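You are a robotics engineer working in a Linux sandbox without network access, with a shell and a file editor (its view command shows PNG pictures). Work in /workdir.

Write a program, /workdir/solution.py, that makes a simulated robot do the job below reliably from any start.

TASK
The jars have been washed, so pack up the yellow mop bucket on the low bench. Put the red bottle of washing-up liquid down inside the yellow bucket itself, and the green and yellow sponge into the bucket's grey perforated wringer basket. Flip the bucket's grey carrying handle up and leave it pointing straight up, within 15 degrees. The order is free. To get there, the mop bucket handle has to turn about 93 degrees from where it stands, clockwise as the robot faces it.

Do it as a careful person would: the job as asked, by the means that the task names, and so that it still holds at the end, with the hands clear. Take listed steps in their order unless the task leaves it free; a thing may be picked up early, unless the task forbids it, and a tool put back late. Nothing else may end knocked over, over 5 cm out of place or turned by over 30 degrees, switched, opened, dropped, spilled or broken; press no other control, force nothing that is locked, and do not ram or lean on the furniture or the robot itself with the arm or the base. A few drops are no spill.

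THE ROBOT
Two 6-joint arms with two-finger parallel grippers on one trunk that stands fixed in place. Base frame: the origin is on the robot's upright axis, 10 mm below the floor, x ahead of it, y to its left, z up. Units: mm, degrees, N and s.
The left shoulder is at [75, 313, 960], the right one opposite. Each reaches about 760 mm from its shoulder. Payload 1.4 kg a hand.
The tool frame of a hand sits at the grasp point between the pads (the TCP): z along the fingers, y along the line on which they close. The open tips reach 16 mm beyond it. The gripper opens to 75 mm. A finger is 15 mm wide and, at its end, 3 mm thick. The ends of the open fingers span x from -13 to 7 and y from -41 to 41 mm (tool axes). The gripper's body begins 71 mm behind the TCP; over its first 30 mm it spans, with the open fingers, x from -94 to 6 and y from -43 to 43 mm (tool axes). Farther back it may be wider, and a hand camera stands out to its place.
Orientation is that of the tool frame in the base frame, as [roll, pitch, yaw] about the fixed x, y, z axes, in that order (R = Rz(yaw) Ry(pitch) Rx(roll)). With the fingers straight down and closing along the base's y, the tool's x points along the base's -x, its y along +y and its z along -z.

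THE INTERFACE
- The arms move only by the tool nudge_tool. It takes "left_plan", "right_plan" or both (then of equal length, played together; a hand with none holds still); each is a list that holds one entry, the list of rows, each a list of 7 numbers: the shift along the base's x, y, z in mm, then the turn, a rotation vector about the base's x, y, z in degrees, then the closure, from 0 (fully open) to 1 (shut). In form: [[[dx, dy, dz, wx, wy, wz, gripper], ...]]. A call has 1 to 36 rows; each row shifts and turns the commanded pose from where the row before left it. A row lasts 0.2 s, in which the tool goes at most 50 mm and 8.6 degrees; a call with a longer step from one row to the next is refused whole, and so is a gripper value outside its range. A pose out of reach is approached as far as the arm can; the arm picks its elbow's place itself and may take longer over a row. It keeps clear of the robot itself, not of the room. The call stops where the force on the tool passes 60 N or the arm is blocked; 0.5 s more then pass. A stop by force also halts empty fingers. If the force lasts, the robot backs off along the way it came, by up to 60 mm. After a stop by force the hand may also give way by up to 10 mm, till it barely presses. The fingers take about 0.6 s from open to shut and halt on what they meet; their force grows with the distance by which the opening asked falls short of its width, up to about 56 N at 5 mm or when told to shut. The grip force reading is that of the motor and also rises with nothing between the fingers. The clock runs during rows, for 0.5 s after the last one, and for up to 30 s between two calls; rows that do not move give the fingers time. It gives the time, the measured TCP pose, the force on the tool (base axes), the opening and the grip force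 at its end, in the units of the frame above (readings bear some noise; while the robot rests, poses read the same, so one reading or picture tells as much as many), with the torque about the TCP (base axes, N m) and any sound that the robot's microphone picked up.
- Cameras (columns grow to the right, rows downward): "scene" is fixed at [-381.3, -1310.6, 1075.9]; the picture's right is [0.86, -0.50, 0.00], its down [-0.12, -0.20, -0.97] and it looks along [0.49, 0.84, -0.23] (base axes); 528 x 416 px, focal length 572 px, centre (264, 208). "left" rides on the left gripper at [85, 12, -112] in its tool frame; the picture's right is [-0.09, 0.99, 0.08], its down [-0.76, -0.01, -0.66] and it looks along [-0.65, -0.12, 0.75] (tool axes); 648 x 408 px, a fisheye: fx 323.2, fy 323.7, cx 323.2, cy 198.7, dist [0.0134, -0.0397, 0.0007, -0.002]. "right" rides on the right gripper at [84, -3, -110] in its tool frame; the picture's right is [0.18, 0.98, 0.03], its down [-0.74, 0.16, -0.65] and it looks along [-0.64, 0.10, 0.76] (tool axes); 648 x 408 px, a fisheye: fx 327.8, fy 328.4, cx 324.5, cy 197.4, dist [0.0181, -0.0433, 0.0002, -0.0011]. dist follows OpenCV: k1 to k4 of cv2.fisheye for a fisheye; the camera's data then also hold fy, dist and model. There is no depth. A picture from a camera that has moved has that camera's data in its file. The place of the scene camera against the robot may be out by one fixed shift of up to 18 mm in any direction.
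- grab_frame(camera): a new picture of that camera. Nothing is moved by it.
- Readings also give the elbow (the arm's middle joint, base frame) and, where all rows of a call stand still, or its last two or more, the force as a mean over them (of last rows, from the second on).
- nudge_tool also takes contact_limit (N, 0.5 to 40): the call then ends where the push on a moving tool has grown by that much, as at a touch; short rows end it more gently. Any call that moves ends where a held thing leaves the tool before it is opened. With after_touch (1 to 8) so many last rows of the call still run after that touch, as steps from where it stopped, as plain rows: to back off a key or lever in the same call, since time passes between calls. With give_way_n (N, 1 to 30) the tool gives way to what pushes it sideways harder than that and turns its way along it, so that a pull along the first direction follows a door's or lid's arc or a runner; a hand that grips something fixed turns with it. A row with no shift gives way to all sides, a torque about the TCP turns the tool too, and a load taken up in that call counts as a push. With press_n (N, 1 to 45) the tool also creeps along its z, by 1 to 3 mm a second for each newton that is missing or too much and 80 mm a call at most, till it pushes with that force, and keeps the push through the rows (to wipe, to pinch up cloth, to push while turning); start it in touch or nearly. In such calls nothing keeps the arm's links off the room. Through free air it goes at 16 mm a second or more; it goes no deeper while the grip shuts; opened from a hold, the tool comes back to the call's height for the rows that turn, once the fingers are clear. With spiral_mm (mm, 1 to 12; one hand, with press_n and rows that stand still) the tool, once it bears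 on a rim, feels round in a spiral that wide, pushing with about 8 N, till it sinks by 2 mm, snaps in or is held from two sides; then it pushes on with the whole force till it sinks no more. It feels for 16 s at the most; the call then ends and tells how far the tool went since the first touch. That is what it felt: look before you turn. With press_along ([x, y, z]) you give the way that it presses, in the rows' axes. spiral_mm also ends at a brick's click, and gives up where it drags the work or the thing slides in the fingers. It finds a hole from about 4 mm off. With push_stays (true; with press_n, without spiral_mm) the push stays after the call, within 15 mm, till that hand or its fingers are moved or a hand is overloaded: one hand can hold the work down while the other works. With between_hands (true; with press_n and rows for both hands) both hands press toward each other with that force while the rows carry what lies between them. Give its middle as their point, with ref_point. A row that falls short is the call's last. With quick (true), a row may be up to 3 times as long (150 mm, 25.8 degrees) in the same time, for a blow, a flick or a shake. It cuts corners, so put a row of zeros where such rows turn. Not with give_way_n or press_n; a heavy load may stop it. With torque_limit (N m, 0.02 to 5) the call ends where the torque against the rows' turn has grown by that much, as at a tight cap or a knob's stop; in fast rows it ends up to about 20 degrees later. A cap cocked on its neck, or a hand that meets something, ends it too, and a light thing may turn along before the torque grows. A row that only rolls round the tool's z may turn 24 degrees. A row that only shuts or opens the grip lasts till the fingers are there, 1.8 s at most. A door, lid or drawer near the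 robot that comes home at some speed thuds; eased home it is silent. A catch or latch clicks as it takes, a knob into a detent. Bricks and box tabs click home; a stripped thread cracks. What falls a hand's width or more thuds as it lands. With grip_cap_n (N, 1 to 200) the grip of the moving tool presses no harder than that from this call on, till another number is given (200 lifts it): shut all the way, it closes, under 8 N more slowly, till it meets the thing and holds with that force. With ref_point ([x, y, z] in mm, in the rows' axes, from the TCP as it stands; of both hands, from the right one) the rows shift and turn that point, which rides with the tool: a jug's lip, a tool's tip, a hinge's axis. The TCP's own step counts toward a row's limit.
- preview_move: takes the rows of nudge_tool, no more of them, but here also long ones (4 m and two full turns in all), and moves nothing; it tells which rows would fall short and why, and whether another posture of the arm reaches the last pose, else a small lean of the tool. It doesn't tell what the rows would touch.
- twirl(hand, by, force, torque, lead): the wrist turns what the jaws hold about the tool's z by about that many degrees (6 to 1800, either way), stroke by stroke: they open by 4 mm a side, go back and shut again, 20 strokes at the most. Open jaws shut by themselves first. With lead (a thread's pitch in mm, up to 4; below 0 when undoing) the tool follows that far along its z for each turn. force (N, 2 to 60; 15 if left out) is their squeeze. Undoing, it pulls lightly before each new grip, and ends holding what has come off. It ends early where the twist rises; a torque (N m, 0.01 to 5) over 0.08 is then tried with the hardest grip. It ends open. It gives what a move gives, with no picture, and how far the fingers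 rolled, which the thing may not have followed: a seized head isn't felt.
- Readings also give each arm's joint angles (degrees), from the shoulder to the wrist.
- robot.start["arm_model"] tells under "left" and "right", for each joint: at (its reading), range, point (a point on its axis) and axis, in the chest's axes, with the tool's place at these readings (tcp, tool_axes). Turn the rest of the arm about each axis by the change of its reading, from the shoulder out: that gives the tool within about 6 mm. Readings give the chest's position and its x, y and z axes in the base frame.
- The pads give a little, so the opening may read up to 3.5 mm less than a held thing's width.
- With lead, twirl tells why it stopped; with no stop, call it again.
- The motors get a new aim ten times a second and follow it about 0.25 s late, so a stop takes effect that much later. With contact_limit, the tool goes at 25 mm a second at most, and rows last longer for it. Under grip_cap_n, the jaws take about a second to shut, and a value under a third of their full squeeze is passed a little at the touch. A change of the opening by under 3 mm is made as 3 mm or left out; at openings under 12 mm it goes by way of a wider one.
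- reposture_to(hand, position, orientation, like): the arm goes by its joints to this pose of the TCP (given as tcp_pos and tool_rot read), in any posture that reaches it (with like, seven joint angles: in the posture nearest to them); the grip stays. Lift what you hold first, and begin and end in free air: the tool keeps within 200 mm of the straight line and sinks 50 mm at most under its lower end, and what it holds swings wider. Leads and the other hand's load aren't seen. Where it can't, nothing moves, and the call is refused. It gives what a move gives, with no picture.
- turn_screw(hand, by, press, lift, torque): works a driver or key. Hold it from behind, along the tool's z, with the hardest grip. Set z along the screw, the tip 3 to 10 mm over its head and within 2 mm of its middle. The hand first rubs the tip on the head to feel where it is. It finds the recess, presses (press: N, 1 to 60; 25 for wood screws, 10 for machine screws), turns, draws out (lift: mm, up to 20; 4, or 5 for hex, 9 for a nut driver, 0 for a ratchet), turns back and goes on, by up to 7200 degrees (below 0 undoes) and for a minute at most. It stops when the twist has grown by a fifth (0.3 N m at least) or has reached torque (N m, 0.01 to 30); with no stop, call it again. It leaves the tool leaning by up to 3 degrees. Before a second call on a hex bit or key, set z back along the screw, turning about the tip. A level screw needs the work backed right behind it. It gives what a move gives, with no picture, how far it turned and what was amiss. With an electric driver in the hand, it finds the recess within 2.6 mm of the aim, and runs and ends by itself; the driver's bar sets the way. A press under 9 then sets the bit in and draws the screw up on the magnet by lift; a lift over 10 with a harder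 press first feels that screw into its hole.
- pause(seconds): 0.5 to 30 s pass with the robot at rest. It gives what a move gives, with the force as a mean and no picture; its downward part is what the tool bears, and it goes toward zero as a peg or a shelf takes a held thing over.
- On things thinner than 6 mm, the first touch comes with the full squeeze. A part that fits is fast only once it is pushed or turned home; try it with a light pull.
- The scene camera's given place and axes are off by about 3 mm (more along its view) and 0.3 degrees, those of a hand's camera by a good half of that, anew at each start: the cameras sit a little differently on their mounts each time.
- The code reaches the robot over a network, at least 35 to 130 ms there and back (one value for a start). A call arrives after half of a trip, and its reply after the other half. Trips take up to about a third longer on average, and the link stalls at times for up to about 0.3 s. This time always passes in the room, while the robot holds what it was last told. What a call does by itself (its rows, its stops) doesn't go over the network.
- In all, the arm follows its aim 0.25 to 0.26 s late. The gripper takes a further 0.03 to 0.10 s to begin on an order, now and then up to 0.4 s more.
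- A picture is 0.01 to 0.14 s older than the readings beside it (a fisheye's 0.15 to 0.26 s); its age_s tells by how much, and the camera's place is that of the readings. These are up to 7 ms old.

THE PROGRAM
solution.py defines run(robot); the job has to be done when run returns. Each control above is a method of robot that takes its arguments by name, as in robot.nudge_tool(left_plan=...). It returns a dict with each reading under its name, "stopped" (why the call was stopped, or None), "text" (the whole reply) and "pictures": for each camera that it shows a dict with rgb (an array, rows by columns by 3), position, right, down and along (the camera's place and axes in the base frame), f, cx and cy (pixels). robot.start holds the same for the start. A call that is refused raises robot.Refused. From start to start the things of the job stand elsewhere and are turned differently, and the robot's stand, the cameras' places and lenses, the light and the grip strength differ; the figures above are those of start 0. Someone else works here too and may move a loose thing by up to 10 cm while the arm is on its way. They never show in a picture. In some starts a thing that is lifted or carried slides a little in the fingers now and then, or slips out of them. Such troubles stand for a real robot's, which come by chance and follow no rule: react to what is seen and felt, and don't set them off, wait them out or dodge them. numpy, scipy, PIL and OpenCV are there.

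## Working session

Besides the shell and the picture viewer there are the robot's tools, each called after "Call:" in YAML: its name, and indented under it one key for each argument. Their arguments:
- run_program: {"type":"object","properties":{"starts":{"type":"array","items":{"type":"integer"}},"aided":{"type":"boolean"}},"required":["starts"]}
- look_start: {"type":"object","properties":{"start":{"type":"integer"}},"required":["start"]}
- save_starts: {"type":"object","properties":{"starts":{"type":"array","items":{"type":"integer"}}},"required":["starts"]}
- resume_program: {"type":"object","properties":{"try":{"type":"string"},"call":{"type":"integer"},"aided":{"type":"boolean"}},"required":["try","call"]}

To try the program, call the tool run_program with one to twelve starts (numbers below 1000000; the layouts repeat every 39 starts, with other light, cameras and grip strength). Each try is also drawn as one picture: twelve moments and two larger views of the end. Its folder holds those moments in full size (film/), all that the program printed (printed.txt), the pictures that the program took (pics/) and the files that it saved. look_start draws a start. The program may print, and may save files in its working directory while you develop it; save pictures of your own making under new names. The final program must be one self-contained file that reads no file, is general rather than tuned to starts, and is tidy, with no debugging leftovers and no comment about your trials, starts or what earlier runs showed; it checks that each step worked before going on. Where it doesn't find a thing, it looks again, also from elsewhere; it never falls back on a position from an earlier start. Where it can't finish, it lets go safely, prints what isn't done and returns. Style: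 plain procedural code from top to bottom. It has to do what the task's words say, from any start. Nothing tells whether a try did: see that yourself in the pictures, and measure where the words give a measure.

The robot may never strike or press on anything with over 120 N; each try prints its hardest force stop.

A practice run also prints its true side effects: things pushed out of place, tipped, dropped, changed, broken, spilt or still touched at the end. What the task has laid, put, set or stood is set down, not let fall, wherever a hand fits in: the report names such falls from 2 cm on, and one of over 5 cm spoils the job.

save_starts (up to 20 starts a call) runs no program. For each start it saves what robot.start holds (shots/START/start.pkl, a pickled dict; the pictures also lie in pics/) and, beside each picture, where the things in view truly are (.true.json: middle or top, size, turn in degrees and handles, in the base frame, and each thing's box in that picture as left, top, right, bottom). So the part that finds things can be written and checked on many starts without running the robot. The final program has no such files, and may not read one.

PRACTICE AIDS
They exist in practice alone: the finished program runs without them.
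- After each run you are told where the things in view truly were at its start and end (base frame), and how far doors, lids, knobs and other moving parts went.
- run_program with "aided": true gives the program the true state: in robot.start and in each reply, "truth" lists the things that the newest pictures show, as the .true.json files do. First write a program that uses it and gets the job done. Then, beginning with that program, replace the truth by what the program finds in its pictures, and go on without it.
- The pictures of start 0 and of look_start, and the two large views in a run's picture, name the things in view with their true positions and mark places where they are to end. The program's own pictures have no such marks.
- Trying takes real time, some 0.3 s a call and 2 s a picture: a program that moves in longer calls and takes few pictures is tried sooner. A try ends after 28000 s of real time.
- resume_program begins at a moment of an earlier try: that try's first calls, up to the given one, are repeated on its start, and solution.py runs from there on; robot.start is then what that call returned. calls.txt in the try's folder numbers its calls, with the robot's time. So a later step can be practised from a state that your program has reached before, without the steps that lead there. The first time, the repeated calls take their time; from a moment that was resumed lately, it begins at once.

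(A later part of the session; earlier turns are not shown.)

Call:
run_program:
  starts: [0,10,22,28]
  aided: true

```text
start 0: the program ran to its end; ended at 738 s after 339 calls; force stops 0; side effects: mop bucket was pushed out of place; sponge is still touched; picture: runs/012_start0/film.png
truly, at the start (base frame, mm): washing-up liquid middle [571.0, 323.0, 505.0], turned 63.0 degrees; sponge middle [573.0, -179.0, 409.0]; mop bucket top [573.0, 71.0, 550.0], turned 164.0 degrees; mop bucket handle middle [661.0, 142.0, 634.0], turned to 93.0 degrees (shut 93.0, open -93.0)
truly, at the end (base frame, mm): washing-up liquid middle [572.0, 317.0, 505.0], turned 63.0 degrees; sponge middle [303.0, -463.0, 1054.0]; mop bucket top [674.0, 149.0, 550.0], turned 129.0 degrees; mop bucket handle middle [787.0, 157.0, 634.0], turned to 93.0 degrees (shut 93.0, open -93.0); jar lid middle [512.0, -636.0, 810.0], turned -102.0 degrees
truly, parts that move: mop bucket handle turns from 93 (shut) to -93 (open) degrees: 93 at the start, 93 to 93 on the way, 93 at the end
.3 155.9] True [558.5  54.6 390.3 154.5]
Trying again: the bottle is no longer where it was
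Trying again: the bottle is no longer where it was
LOST left 20 [560.4  51.  389.  156.9] True [558.6  54.4 389.  155. ]
Trying again: the bottle is no longer where it was
Trying again: the bottle is no longer where it was
LOST left 25 [558.4  52.9 388.4 156.4] True [558.6  54.1 388.4 154.9]
Trying again: the bottle is no longer where it was
Trying again: the bottle does not go in
Trying again: the bottle is no longer where it was
LOST left 38 [558.7  54.7 389.  156.4] True [632.8  42.  388.9 152.5]
[39 c97 t238] l drawn 7 lag [-2.5 -0.1 -5.1] w 0.0 42.7 B [ 4.8 -3.  -4.1] [628.0, 45.0] 93.0
Trying again: stopped in row 1 (right hand): the held thing left the tool; the commanded pose is now the measured one
Trying again: the sponge is not to be seen on the bench
Trying again: the sponge is not to be seen on the bench
Trying again: the sponge is not to be seen on the bench
Trying again: the sponge is not to be seen on the bench
Trying again: stopped in row 6 (left hand): the arm was blocked (hand on something outside); the commanded pose is now the measured one
Trying again: stopped in row 17 (left hand): the arm was blocked (hand on something outside); the commanded pose is now the measured one
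LOST left 102 [635.2  43.4 386.9 152.9] True [752.5  67.1 386.9 159.1]
LOST left 104 [752.5  67.1 386.9 159.1] True [746.1  72.5 386.9 142.3]
LOST left 108 [731.   84.  386.9 133.6] True [731.2  85.4 386.9 130.9]
LOST left 111 [731.2  85.4 387.  130.6] True [731.3  85.8 387.  130.8]
Trying again: the sponge is not to be seen on the bench
[123 c277 t637] l handle 68.0 clarity 1 each [array([-70.,   1.]), array([70.,  1.])] lag [ 204.4  -40.9 -185.9] w 0.0 42.6 B [ 7.1 -3.  -5.7] [715.0,
[127 c292 t659] l handle 78.0 clarity 2 each [array([78.,  3.]), array([70.,  1.])] lag [ 218.2  -20.8 -107.8] w 0.0 43.0 B [ 8.  -2.2 -5.7] [715.0, 9
[131 c307 t683] l handle 80.0 clarity 3 each [array([80.,  4.]), array([72.,  1.])] lag [235.   -5.  -71.8] w 0.0 43.0 B [ 8.5 -1.6 -5.6] [715.0, 98.0
[135 c322 t708] l handle 74.0 clarity 4 each [array([79.,  5.]), array([72.,  2.])] lag [221.6 -15.4 -59.5] w 0.0 43.1 B [ 8.7 -1.3 -5.6] [715.0, 98.0
[139 c337 t733] l handle 74.0 clarity 4 each [array([81.,  4.]), array([-50.,   1.])] lag [205.9 -29.8 -56. ] w 0.0 43.6 B [ 9.  -1.1 -5.6] [715.0, 98
{'bottle': False, 'bucket back': True, 'sponge': False, 'handle': False}
calls 339 t 738.4 cpu 128

start 10: the program ran to its end; ended at 259 s after 86 calls; force stops 0; side effects: none; picture: runs/012_start10/film.png
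truly, at the start (base frame, mm): washing-up liquid middle [534.0, 383.0, 496.0], turned 71.0 degrees; mop bucket top [640.0, 171.0, 388.0], turned -169.0 degrees; sponge middle [612.0, -180.0, 400.0]; mop bucket top [487.0, 141.0, 541.0], turned -169.0 degrees; mop bucket handle middle [533.0, 245.0, 625.0], turned to 93.0 degrees (shut 93.0, open -93.0)
truly, at the end (base frame, mm): washing-up liquid middle [534.0, 383.0, 496.0], turned 71.0 degrees; sponge middle [612.0, -180.0, 400.0]; mop bucket top [488.0, 141.0, 541.0], turned -169.0 degrees; mop bucket handle middle [551.0, 154.0, 723.0], turned to 0.5 degrees (shut 93.0, open -93.0); jar lid middle [557.0, -482.0, 801.0], turned -105.0 degrees
truly, parts that move: mop bucket handle turns from 93 (shut) to -93 (open) degrees: 93 at the start, 0.5 to 93 on the way, 0.5 at the end
Trying again: the bottle is no longer where it was
Trying again: the bottle is no longer where it was
Trying again: the bottle is no longer where it was
Trying again: the bottle is no longer where it was
Trying again: the bottle is no longer where it was
Trying again: the bottle is no longer where it was
Trying again: the bottle is no longer where it was
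Trying again: the bottle is no longer where it was
Trying again: the bottle is no longer where it was
Trying again: there is no room for a push
Trying again: there is no room for a push
Trying again: there is no room for a push
Trying again: there is no room for a push
Trying again: there is no room for a push
Trying again: there is no room for a push
Trying again: there is no room for a push
Trying again: there is no room for a push
Trying again: there is no room for a push
[35 c84 t254] l handle 1.0 clarity 14 each [array([ 0., 10.]), array([1., 4.])] lag [0.2 0.2 1.4] w 0.0 40.3 B [ 8.3  0.3 -7. ] [551.0, 153.0] 0.5
{'bottle': False, 'sponge': False, 'handle': True}
calls 86 t 258.7 cpu 103

start 22: the program ran to its end; ended at 1530 s after 687 calls; force stops 1, the hardest at 81 N; side effects: jar lid on the floor; jar lid was pushed out of place; jar was pushed out of place; mop bucket was pushed out of place; jar lid was dropped, not set down; picture: runs/012_start22/film.png
truly, at the start (base frame, mm): washing-up liquid middle [397.0, 354.0, 500.0], turned -86.0 degrees; sponge middle [483.0, -240.0, 404.0]; mop bucket handle middle [595.0, 24.0, 629.0], turned to 93.0 degrees (shut 93.0, open -93.0)
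truly, at the end (base frame, mm): washing-up liquid middle [397.0, 354.0, 500.0], turned -86.0 degrees; mop bucket top [588.0, 172.0, 391.0], turned 0.0 degrees; mop bucket top [743.0, 172.0, 544.0], turned 0.0 degrees; mop bucket handle middle [679.0, 79.0, 629.0], turned to 93.0 degrees (shut 93.0, open -93.0)
truly, parts that move: mop bucket handle turns from 93 (shut) to -93 (open) degrees: 93 at the start, 69.8 to 93 on the way, 93 at the end
, 119.0] 93.0
Trying again: the sponge is not to be seen on the bench
Trying again: the sponge is not to be seen on the bench
Trying again: the sponge is not to be seen on the bench
Trying again: stopped in row 1 (right hand): the held thing left the tool; the commanded pose is now the measured one
Trying again: the sponge is not to be seen on the bench
Trying again: the sponge is not to be seen on the bench
Trying again: stopped in row 29 (left hand): the arm was blocked (hand on something outside); the commanded pose is now the measured one
LOST left 130 [579.6 129.3 389.3 348.4] True [689.1  94.9 389.2 -10.2]
[131 c305 t795] l drawn 81 lag [12.5 -2.8 15. ] w 0.0 42.8 B [2.1 0.9 2.2] [687.0, 94.0] 86.2
Trying again: there is no room for a push
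Trying again: there is no room for a push
Trying again: the bottle is not to be seen on the bench
Trying again: the bottle is not to be seen on the bench
Trying again: the bottle is not to be seen on the bench
Trying again: the bottle is not to be seen on the bench
Trying again: the bottle is not to be seen on the bench
Trying again: the bottle is not to be seen on the bench
Trying again: the bottle is not to be seen on the bench
Trying again: the bottle is not to be seen on the bench
Trying again: the bottle is not to be seen on the bench
Trying again: there is no room for a push
Trying again: there is no room for a push
Trying again: there is no room for a push
Trying again: stopped in row 4 (right hand): the force on the tool passed its limit at 81 N (the readings are from after the stop); the commanded pose
LOST right 289 [688.4 168.8 389.4   1.4] True [681.  171.5 389.4   0.6]
[291 c637 t1443] r handle 89.0 clarity -5 each [array([91.,  5.]), array([75., -2.])] lag [  41.7 -111.  -198.7] w 0.0 0.1 B [ 3.1 -0.5  2.4] [678.0, 
LOST right 292 [681.1 171.5 389.4   0.5] True [680.9 171.7 389.4   0.3]
LOST right 294 [680.9 171.7 389.4   0.3] True [680.8 171.8 389.4   0.3]
[297 c655 t1474] r handle 77.0 clarity -3 each [array([53.,  1.]), array([74., -2.])] lag [   0.6 -178.6 -128.3] w 0.0 0.2 B [ 3.  -0.3  2.4] [678.0, 
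[301 c670 t1499] r handle 74.0 clarity -2 each [array([-93.,   0.]), array([74., -2.])] lag [ -65.6 -278.4  -55.3] w 0.0 0.1 B [ 3.1 -0.3  2.4] [678.0
[305 c685 t1526] r handle 75.0 clarity -2 each [array([-93.,   0.]), array([75., -2.])] lag [ -42.  -319.5  -77.3] w 0.0 0.1 B [ 3.1 -0.3  2.4] [678.0
{'sponge': False, 'bucket back': False, 'bottle': False, 'handle': False}
calls 687 t 1530.2 cpu 154

start 28: the program ran to its end; ended at 192 s after 82 calls; force stops 0; side effects: none; picture: runs/012_start28/film.png
truly, at the start (base frame, mm): washing-up liquid middle [512.0, 354.0, 501.0], turned -42.0 degrees; mop bucket top [550.0, 137.0, 392.0], turned -88.0 degrees; sponge middle [494.0, -224.0, 405.0]; mop bucket top [556.0, -17.0, 545.0], turned -88.0 degrees; mop bucket handle middle [461.0, 43.0, 629.0], turned to 93.0 degrees (shut 93.0, open -93.0)
truly, at the end (base frame, mm): washing-up liquid middle [556.0, 131.0, 505.0], turned 38.0 degrees; sponge middle [582.0, -32.0, 588.0]; mop bucket top [557.0, -17.0, 545.0], turned -87.0 degrees; mop bucket handle middle [553.0, 47.0, 727.0], turned to 0.4 degrees (shut 93.0, open -93.0); jar lid middle [624.0, -562.0, 805.0], turned -56.0 degrees
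truly, parts that move: mop bucket handle turns from 93 (shut) to -93 (open) degrees: 93 at the start, 0.4 to 93 on the way, 0.4 at the end
[28 c80 t186] l handle 0.0 clarity 19 each [array([ 0., 10.]), array([0., 9.])] lag [-0.7  1.2 -0.5] w 0.0 45.0 B [ 1.2 -0.5  0.8] [554.0, 47.0] 0.4
{'bottle': True, 'sponge': True, 'handle': True}
calls 82 t 192.3 cpu 25
```

```bash
cd /workdir && ls && wc -l src/*.py dev.py && cat src/a_head.py src/b_cam.py
```

```text
A.pkl
D.pkl
D2.pkl
D3.pkl
common.py
dev.py
devlib.py
e1.py
e2.py
e3.py
e4.py
e5.py
e6.py
e7.py
f1.py
f2.py
f3.py
f4.py
f5.py
f6.py
f7.py
kin.py
lib.py
mk.sh
mont.py
pics
runs
shots
show.py
solution.py
src
start0
summ.py
t1.py
t10.py
t11.py
t12.py
t13.py
t14.py
t15.py
t2.py
t3.py
t4.py
t5.py
t6.py
t7.py
t8.py
t9.py
v
vis0.py
x_move.py
x_plan.py
  122 src/a_head.py
  120 src/b_cam.py
  162 src/c_bucket.py
  103 src/e_room.py
  129 src/f_things.py
  114 src/g_move.py
  180 src/h_plan.py
  316 src/i_steps.py
   48 dev.py
 1294 total
"""Packs the mop bucket: bottle into the bucket, sponge into the wringer basket, handle upright.

Lengths are in mm and angles in degrees; a pose is a 4 x 4 matrix. The dict `w` holds all that is known about
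the robot and the room. The bucket's frame lies on the bench under its middle, with x toward the basket.
"""
import cv2
import numpy as np
from scipy.ndimage import map_coordinates
from scipy.spatial.transform import Rotation

UP = np.array([0.0, 0.0, 1.0])

# The arms. Joints: azimuth, shoulder, elbow, wrist pitch, wrist yaw, roll.
SIDE = {'left': 1.0, 'right': -1.0}
ARM_BASE = {hand: np.array([60.0, 300.0 * side, 960.0]) for hand, side in SIDE.items()}
SHOULDER, UPPER_ARM, FOREARM, WRIST, TOOL_Z, TOOL_X, ELBOW_BEND = 20.0, 264.0, 252.2, 74.0, 166.5, 44.0, 13.76
JOINT_MIN = np.array([-140.0, -80.0, 20.0, -88.0, 10.0, -118.0])
JOINT_MAX = np.array([140.0, 118.0, 170.0, 88.0, 170.0, 118.0])
STIFFNESS = np.array([80.0, 80.0, 80.0, 10.0, 10.0, 10.0])  # N m / rad
FRICTION = np.array([0.15, 0.85, 0.45, 0.4, 0.3, 0.25])  # how far a joint stays behind its order
PARK = {hand: np.array([35.0 * side, -10, 95, 70, 90, 0]) for hand, side in SIDE.items()}
OPEN = 75.0

# The bucket: half-axes and heights of its rings.
RIM, FOOT, WALL_TOP = (184.5, 135.8, 261.5), (153.7, 112.7, 4.0), (178.0, 131.4, 258.0)
BASKET_X, BASKET_RIM, BASKET_FLOOR = 64.5, (107.5, 107.5, 290.5), (64.0, 64.0, 157.0)
HANDLE, HANDLE_BAR, HINGE_Z, HANDLE_DOWN = (194.5, 143.0, 0.0), (8.7, 4.3), 246.0, 93.0

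# The bottle's rings from foot to nozzle, the big jar's radius over its height, and the ways in which the loose
# things can rest: how far they are tipped, and the heights of their middle and of their coloured part.
BOTTLE = [(36, 22, 0), (39, 24, 20), (35, 23, 90), (38.5, 25, 112), (37.5, 24, 132), (27, 19, 153), (12, 12, 192),
          (15, 15, 192), (15, 15, 211), (8, 8, 225)]
JAR = [0, 80, 170, 240, 300, 345, 385, 420, 444], [115, 150, 175, 182, 172, 148, 152, 145, 122]
CAP, RELEASE = 90.0, {'bottle': 44.0, 'sponge': 70.0}  # the cap over the bottle's middle; openings that let go
RESTS = {'bottle': [(0, 112, 150), (90, 25, 25)], 'sponge': [(0, 16, 30), (90, 30, 30), (180, 15, 5)]}


# ---------------------------------------------------------------- poses and kinematics

def unit(v):
    v = np.asarray(v, float)
    return v / (np.linalg.norm(v, axis=-1, keepdims=True) + 1e-12)


def sin(a):
    return np.sin(np.radians(a))


def cos(a):
    return np.cos(np.radians(a))


def atan2(y, x):
    return np.degrees(np.arctan2(y, x))


def vec(x, y, z):
    return np.stack(np.broadcast_arrays(x, y, z), -1).astype(float)


def pose(axes=np.eye(3), place=(0, 0, 0)):
    place = np.asarray(place, float)
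    T = np.zeros(np.broadcast_shapes(axes.shape[:-2], place.shape[:-1]) + (4, 4))
    T[..., :3, :3], T[..., :3, 3], T[..., 3, 3] = axes, place, 1
    return T


def shift(place):
    return pose(place=place)


def turn(rotvec):
    rotvec = np.array(rotvec, float)
    axes = Rotation.from_rotvec(rotvec.reshape(-1, 3), degrees=True).as_matrix()
    return pose(axes.reshape(rotvec.shape + (3,)))


def turn_between(A, B):
    return Rotation.from_matrix(B[..., :3, :3] @ np.swapaxes(A[..., :3, :3], -1, -2)).as_rotvec(degrees=True)


def inv(T):
    axes = np.swapaxes(T[..., :3, :3], -1, -2)
    return pose(axes, -(axes @ T[..., :3, 3:])[..., 0])


def carry(T, points):
    """Points (n x 3) given in the frame T, in the frame that T is given in."""
    return points @ np.swapaxes(T[..., :3, :3], -1, -2) + T[..., None, :3, 3]


def arm_shape(hand, q):
    """The tool's pose, and the elbow, the wrist's two joints and its motor."""
    out, across = vec(cos(q[..., 0]), sin(q[..., 0]), 0), vec(-sin(q[..., 0]), cos(q[..., 0]), 0)
    shoulder, elbow, pitch, yaw, roll = (q[..., i:i + 1] for i in range(1, 6))
    upper, fore, link, x0 = (sin(a) * out + cos(a) * UP for a in (
        shoulder, shoulder + elbow - ELBOW_BEND, shoulder + elbow + pitch, shoulder + elbow + pitch + 90))
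    at_elbow = ARM_BASE[hand] + SHOULDER * out + UPPER_ARM * upper
    at_pitch = at_elbow + FOREARM * fore
    at_yaw = at_pitch + WRIST * link
    z = sin(yaw) * link + cos(yaw) * across
    x = cos(roll) * x0 + sin(roll) * np.cross(z, x0)
    tool = pose(np.stack([x, np.cross(z, x), z], -1), at_yaw + TOOL_Z * z + TOOL_X * x)
    return tool, (at_elbow, at_pitch, at_yaw, at_yaw - 58 * x0)


def arm_joints(hand, T):
    """Joint angles for a tool pose. Beyond reach the elbow's angle goes on falling, below its range."""
    x, z = T[..., :3, 0], T[..., :3, 2]
    wrist = T[..., :3, 3] - TOOL_Z * z - TOOL_X * x - ARM_BASE[hand]
    azimuth = atan2(wrist[..., 1], wrist[..., 0])
    out, across = vec(cos(azimuth), sin(azimuth), 0), vec(-sin(azimuth), cos(azimuth), 0)
    yaw = np.degrees(np.arccos(np.clip((z * across).sum(-1), -1, 1)))
    link = atan2((z * out).sum(-1), z[..., 2]) % 360
    r, h = (wrist * out).sum(-1) - SHOULDER - WRIST * sin(link), wrist[..., 2] - WRIST * cos(link)
    c = (r * r + h * h - UPPER_ARM ** 2 - FOREARM ** 2) / (2 * UPPER_ARM * FOREARM)
    bend = np.degrees(np.arccos(np.clip(c, -1, 1)))
    shoulder = atan2(r, h) - atan2(FOREARM * sin(bend), UPPER_ARM + FOREARM * cos(bend))
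    x0 = vec(cos(link) * cos(azimuth), cos(link) * sin(azimuth), -sin(link))
    roll = atan2((x * np.cross(z, x0)).sum(-1), (x * x0).sum(-1))
    elbow = bend + ELBOW_BEND
    return np.stack([azimuth, shoulder, elbow - 100 * np.maximum(c - 1, 0), link - shoulder - elbow, yaw, roll], -1)


# ---------------------------------------------------------------- what is truly where
# One Kalman filter holds the bucket's place and turn, the scene camera's error, and for each arm the errors of
# its six joint readings and a shift. Every picture of the bucket improves all of them.

SLOT = {'bucket': np.arange(0, 4), 'scene': np.arange(4, 10), 'left': np.arange(10, 19), 'right': np.arange(19, 28)}
DRIFT = {'scene': np.zeros(6), 'left': np.r_[[0.12] * 3, [0.3] * 3, [0.7] * 3]}
DRIFT['right'] = DRIFT['left']


def first_covariance():
    """Joint errors turn a hand by degrees, yet they largely cancel in the place of its fingertips."""
    cov = np.diag(np.r_[100, 100, 30, 30, [0.3] * 3, [8] * 3, ([2.5] * 6 + [3] * 3) * 2] ** 2.0)
    q = np.array([0.0, 45, 90, 35, 90, 0])
    lever = (arm_shape('left', q + np.eye(6))[0] - arm_shape('left', q)[0])[:, :3, 3] / [4, 7, 4]
    for hand in SIDE:
        joints = np.ix_(SLOT[hand][:6], SLOT[hand][:6])
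        cov[joints] = np.linalg.inv(np.linalg.inv(cov[joints]) + lever @ lever.T)
    return cov


def bucket_pose(state):
    return shift(state[..., :3]) @ turn(vec(0, 0, state[..., 3]))


def read_pose(w, hand):
    axes = Rotation.from_euler('xyz', w['read'][hand + '_tool_rot'], degrees=True).as_matrix()
    return pose(axes, w['read'][hand + '_tcp_pos'])


def true_pose(state, hand, q):
    """Where the tool truly is when its joints read q."""
    error = state[..., SLOT[hand]]
    return shift(error[..., 6:]) @ arm_shape(hand, q + error[..., :6])[0]


def joints_for(w, hand, T):
    """What the joints have to read for the tool to be truly at T, and the degrees they then have to spare."""
    error = w['state'][SLOT[hand]]
    true = arm_joints(hand, shift(-error[6:]) @ T)
    q = true - error[:6]
    return q, np.minimum(np.minimum(q - JOINT_MIN, JOINT_MAX - q).min(-1), true[..., 2] - JOINT_MIN[2])


def joints_now(w, hand):
    return arm_joints(hand, read_pose(w, hand))


def tool_pose(w, hand):
    return true_pose(w['state'], hand, joints_now(w, hand))


# ---------------------------------------------------------------- pictures

def project(view, points):
    """Pixels of points given in the camera's frame."""
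    r = np.hypot(points[..., 0], points[..., 1]) + 1e-9
    if view.get('model') == 'fisheye':
        t = np.minimum(np.arctan2(r, points[..., 2]), 1.45)
        scale = t * np.polyval([*view['dist'][::-1], 1], t * t) / r
    else:
        scale = 1 / np.maximum(points[..., 2], 1)
    return points[..., :2] * scale[..., None] * [view['f'], view.get('fy', view['f'])] + [view['cx'], view['cy']]


def sight(view, pixels):
    """Directions, in the camera's frame, in which pixels look."""
    xy = (np.asarray(pixels, float) - [view['cx'], view['cy']]) / [view['f'], view.get('fy', view['f'])]
    d = np.linalg.norm(xy, axis=-1) + 1e-9
    if view.get('model') == 'fisheye':
        t = np.linspace(0, 1.45, 400)
        return unit(vec(xy[..., 0], xy[..., 1], d / np.tan(np.interp(d, t * np.polyval([*view['dist'][::-1], 1], t * t), t))))
    return unit(vec(xy[..., 0], xy[..., 1], 1))


def sample(image, pixels, order=1):
    return map_coordinates(image, [pixels[..., 1], pixels[..., 0]], order=order)


def outline(view, solids):
    """The pixels covered by convex solids, each given by points in the camera's frame."""
    mask = np.zeros(view['rgb'].shape[:2], np.uint8)
    for points in solids:
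        cv2.fillConvexPoly(mask, cv2.convexHull(np.round(project(view, points) * 16).astype(np.int32)), 1, 8, 4)
    return mask


def make_view(w, camera, picture):
    """A picture with its camera's data, its colour maps and the part of it that the gripper leaves free."""
    view = dict(picture, camera=camera)
    u, _, v = np.linalg.svd(np.column_stack([picture['right'], picture['down'], picture['along']]))
    view['given'] = pose(u @ v, picture['position'])
    free = np.ones(view['rgb'].shape[:2], np.uint8)
    if camera in SIDE:
        view['joints'] = joints_now(w, camera)
        view['mount'] = w['mount'][camera] = inv(read_pose(w, camera)) @ view['given']
        finger = np.array([[-9, -1, 17], [8, -1, 15], [8, 3, 15], [9, -1, -68], [9, 25, -68], [9, 24, -52],
                           [-96, -1, -68], [-96, -1, -55]]) + [0, w['read'][camera + '_width'] / 2, 0]
        body = vec(*np.meshgrid([-60, 9], np.linspace(-62, 62, 7), [-63, -120])).reshape(-1, 3)
        free -= outline(view, [carry(inv(view['mount']), part) for part in (finger, finger * [1, -1, 1], body)])
        rows, columns = np.indices(free.shape)
        free[np.hypot(columns - view['cx'], rows - view['cy']) > 1.02 * view['f']] = 0
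    view['free'] = cv2.erode(free, np.ones((7, 7), np.uint8), borderValue=0).astype(np.float32)
    r, g, b = cv2.split(cv2.GaussianBlur(view['rgb'].astype(np.float32), (0, 0), 0.6))
    yellow = np.minimum(r, 1.3 * g) - b - 2 * np.maximum(0, g - 1.15 * r) - np.maximum(0, r - 1.5 * g)
    view['yellow'] = np.clip(yellow / (np.maximum(r, g) + 12) / 0.6, 0, 1)
    view['chroma'] = (r ** 1.5 + g ** 1.5) / 2 - b ** 1.5
    r, g, b = cv2.split(cv2.GaussianBlur(view['rgb'].astype(np.float32), (0, 0), 1.0))
    view['bottle'] = (r - np.maximum(g, b)) / (r + 30)
    view['sponge'] = (g - np.maximum(r, 0.35 * r + 0.65 * b)) / (g + 20)
    view['light'] = np.log(r + g + b + 20)
    return view


def camera_pose(state, view):
    if view['camera'] in SIDE:
        return true_pose(state, view['camera'], view['joints']) @ view['mount']
    error = state[..., SLOT['scene']]
    return shift(error[..., 3:]) @ view['given'] @ turn(error[..., :3])
```

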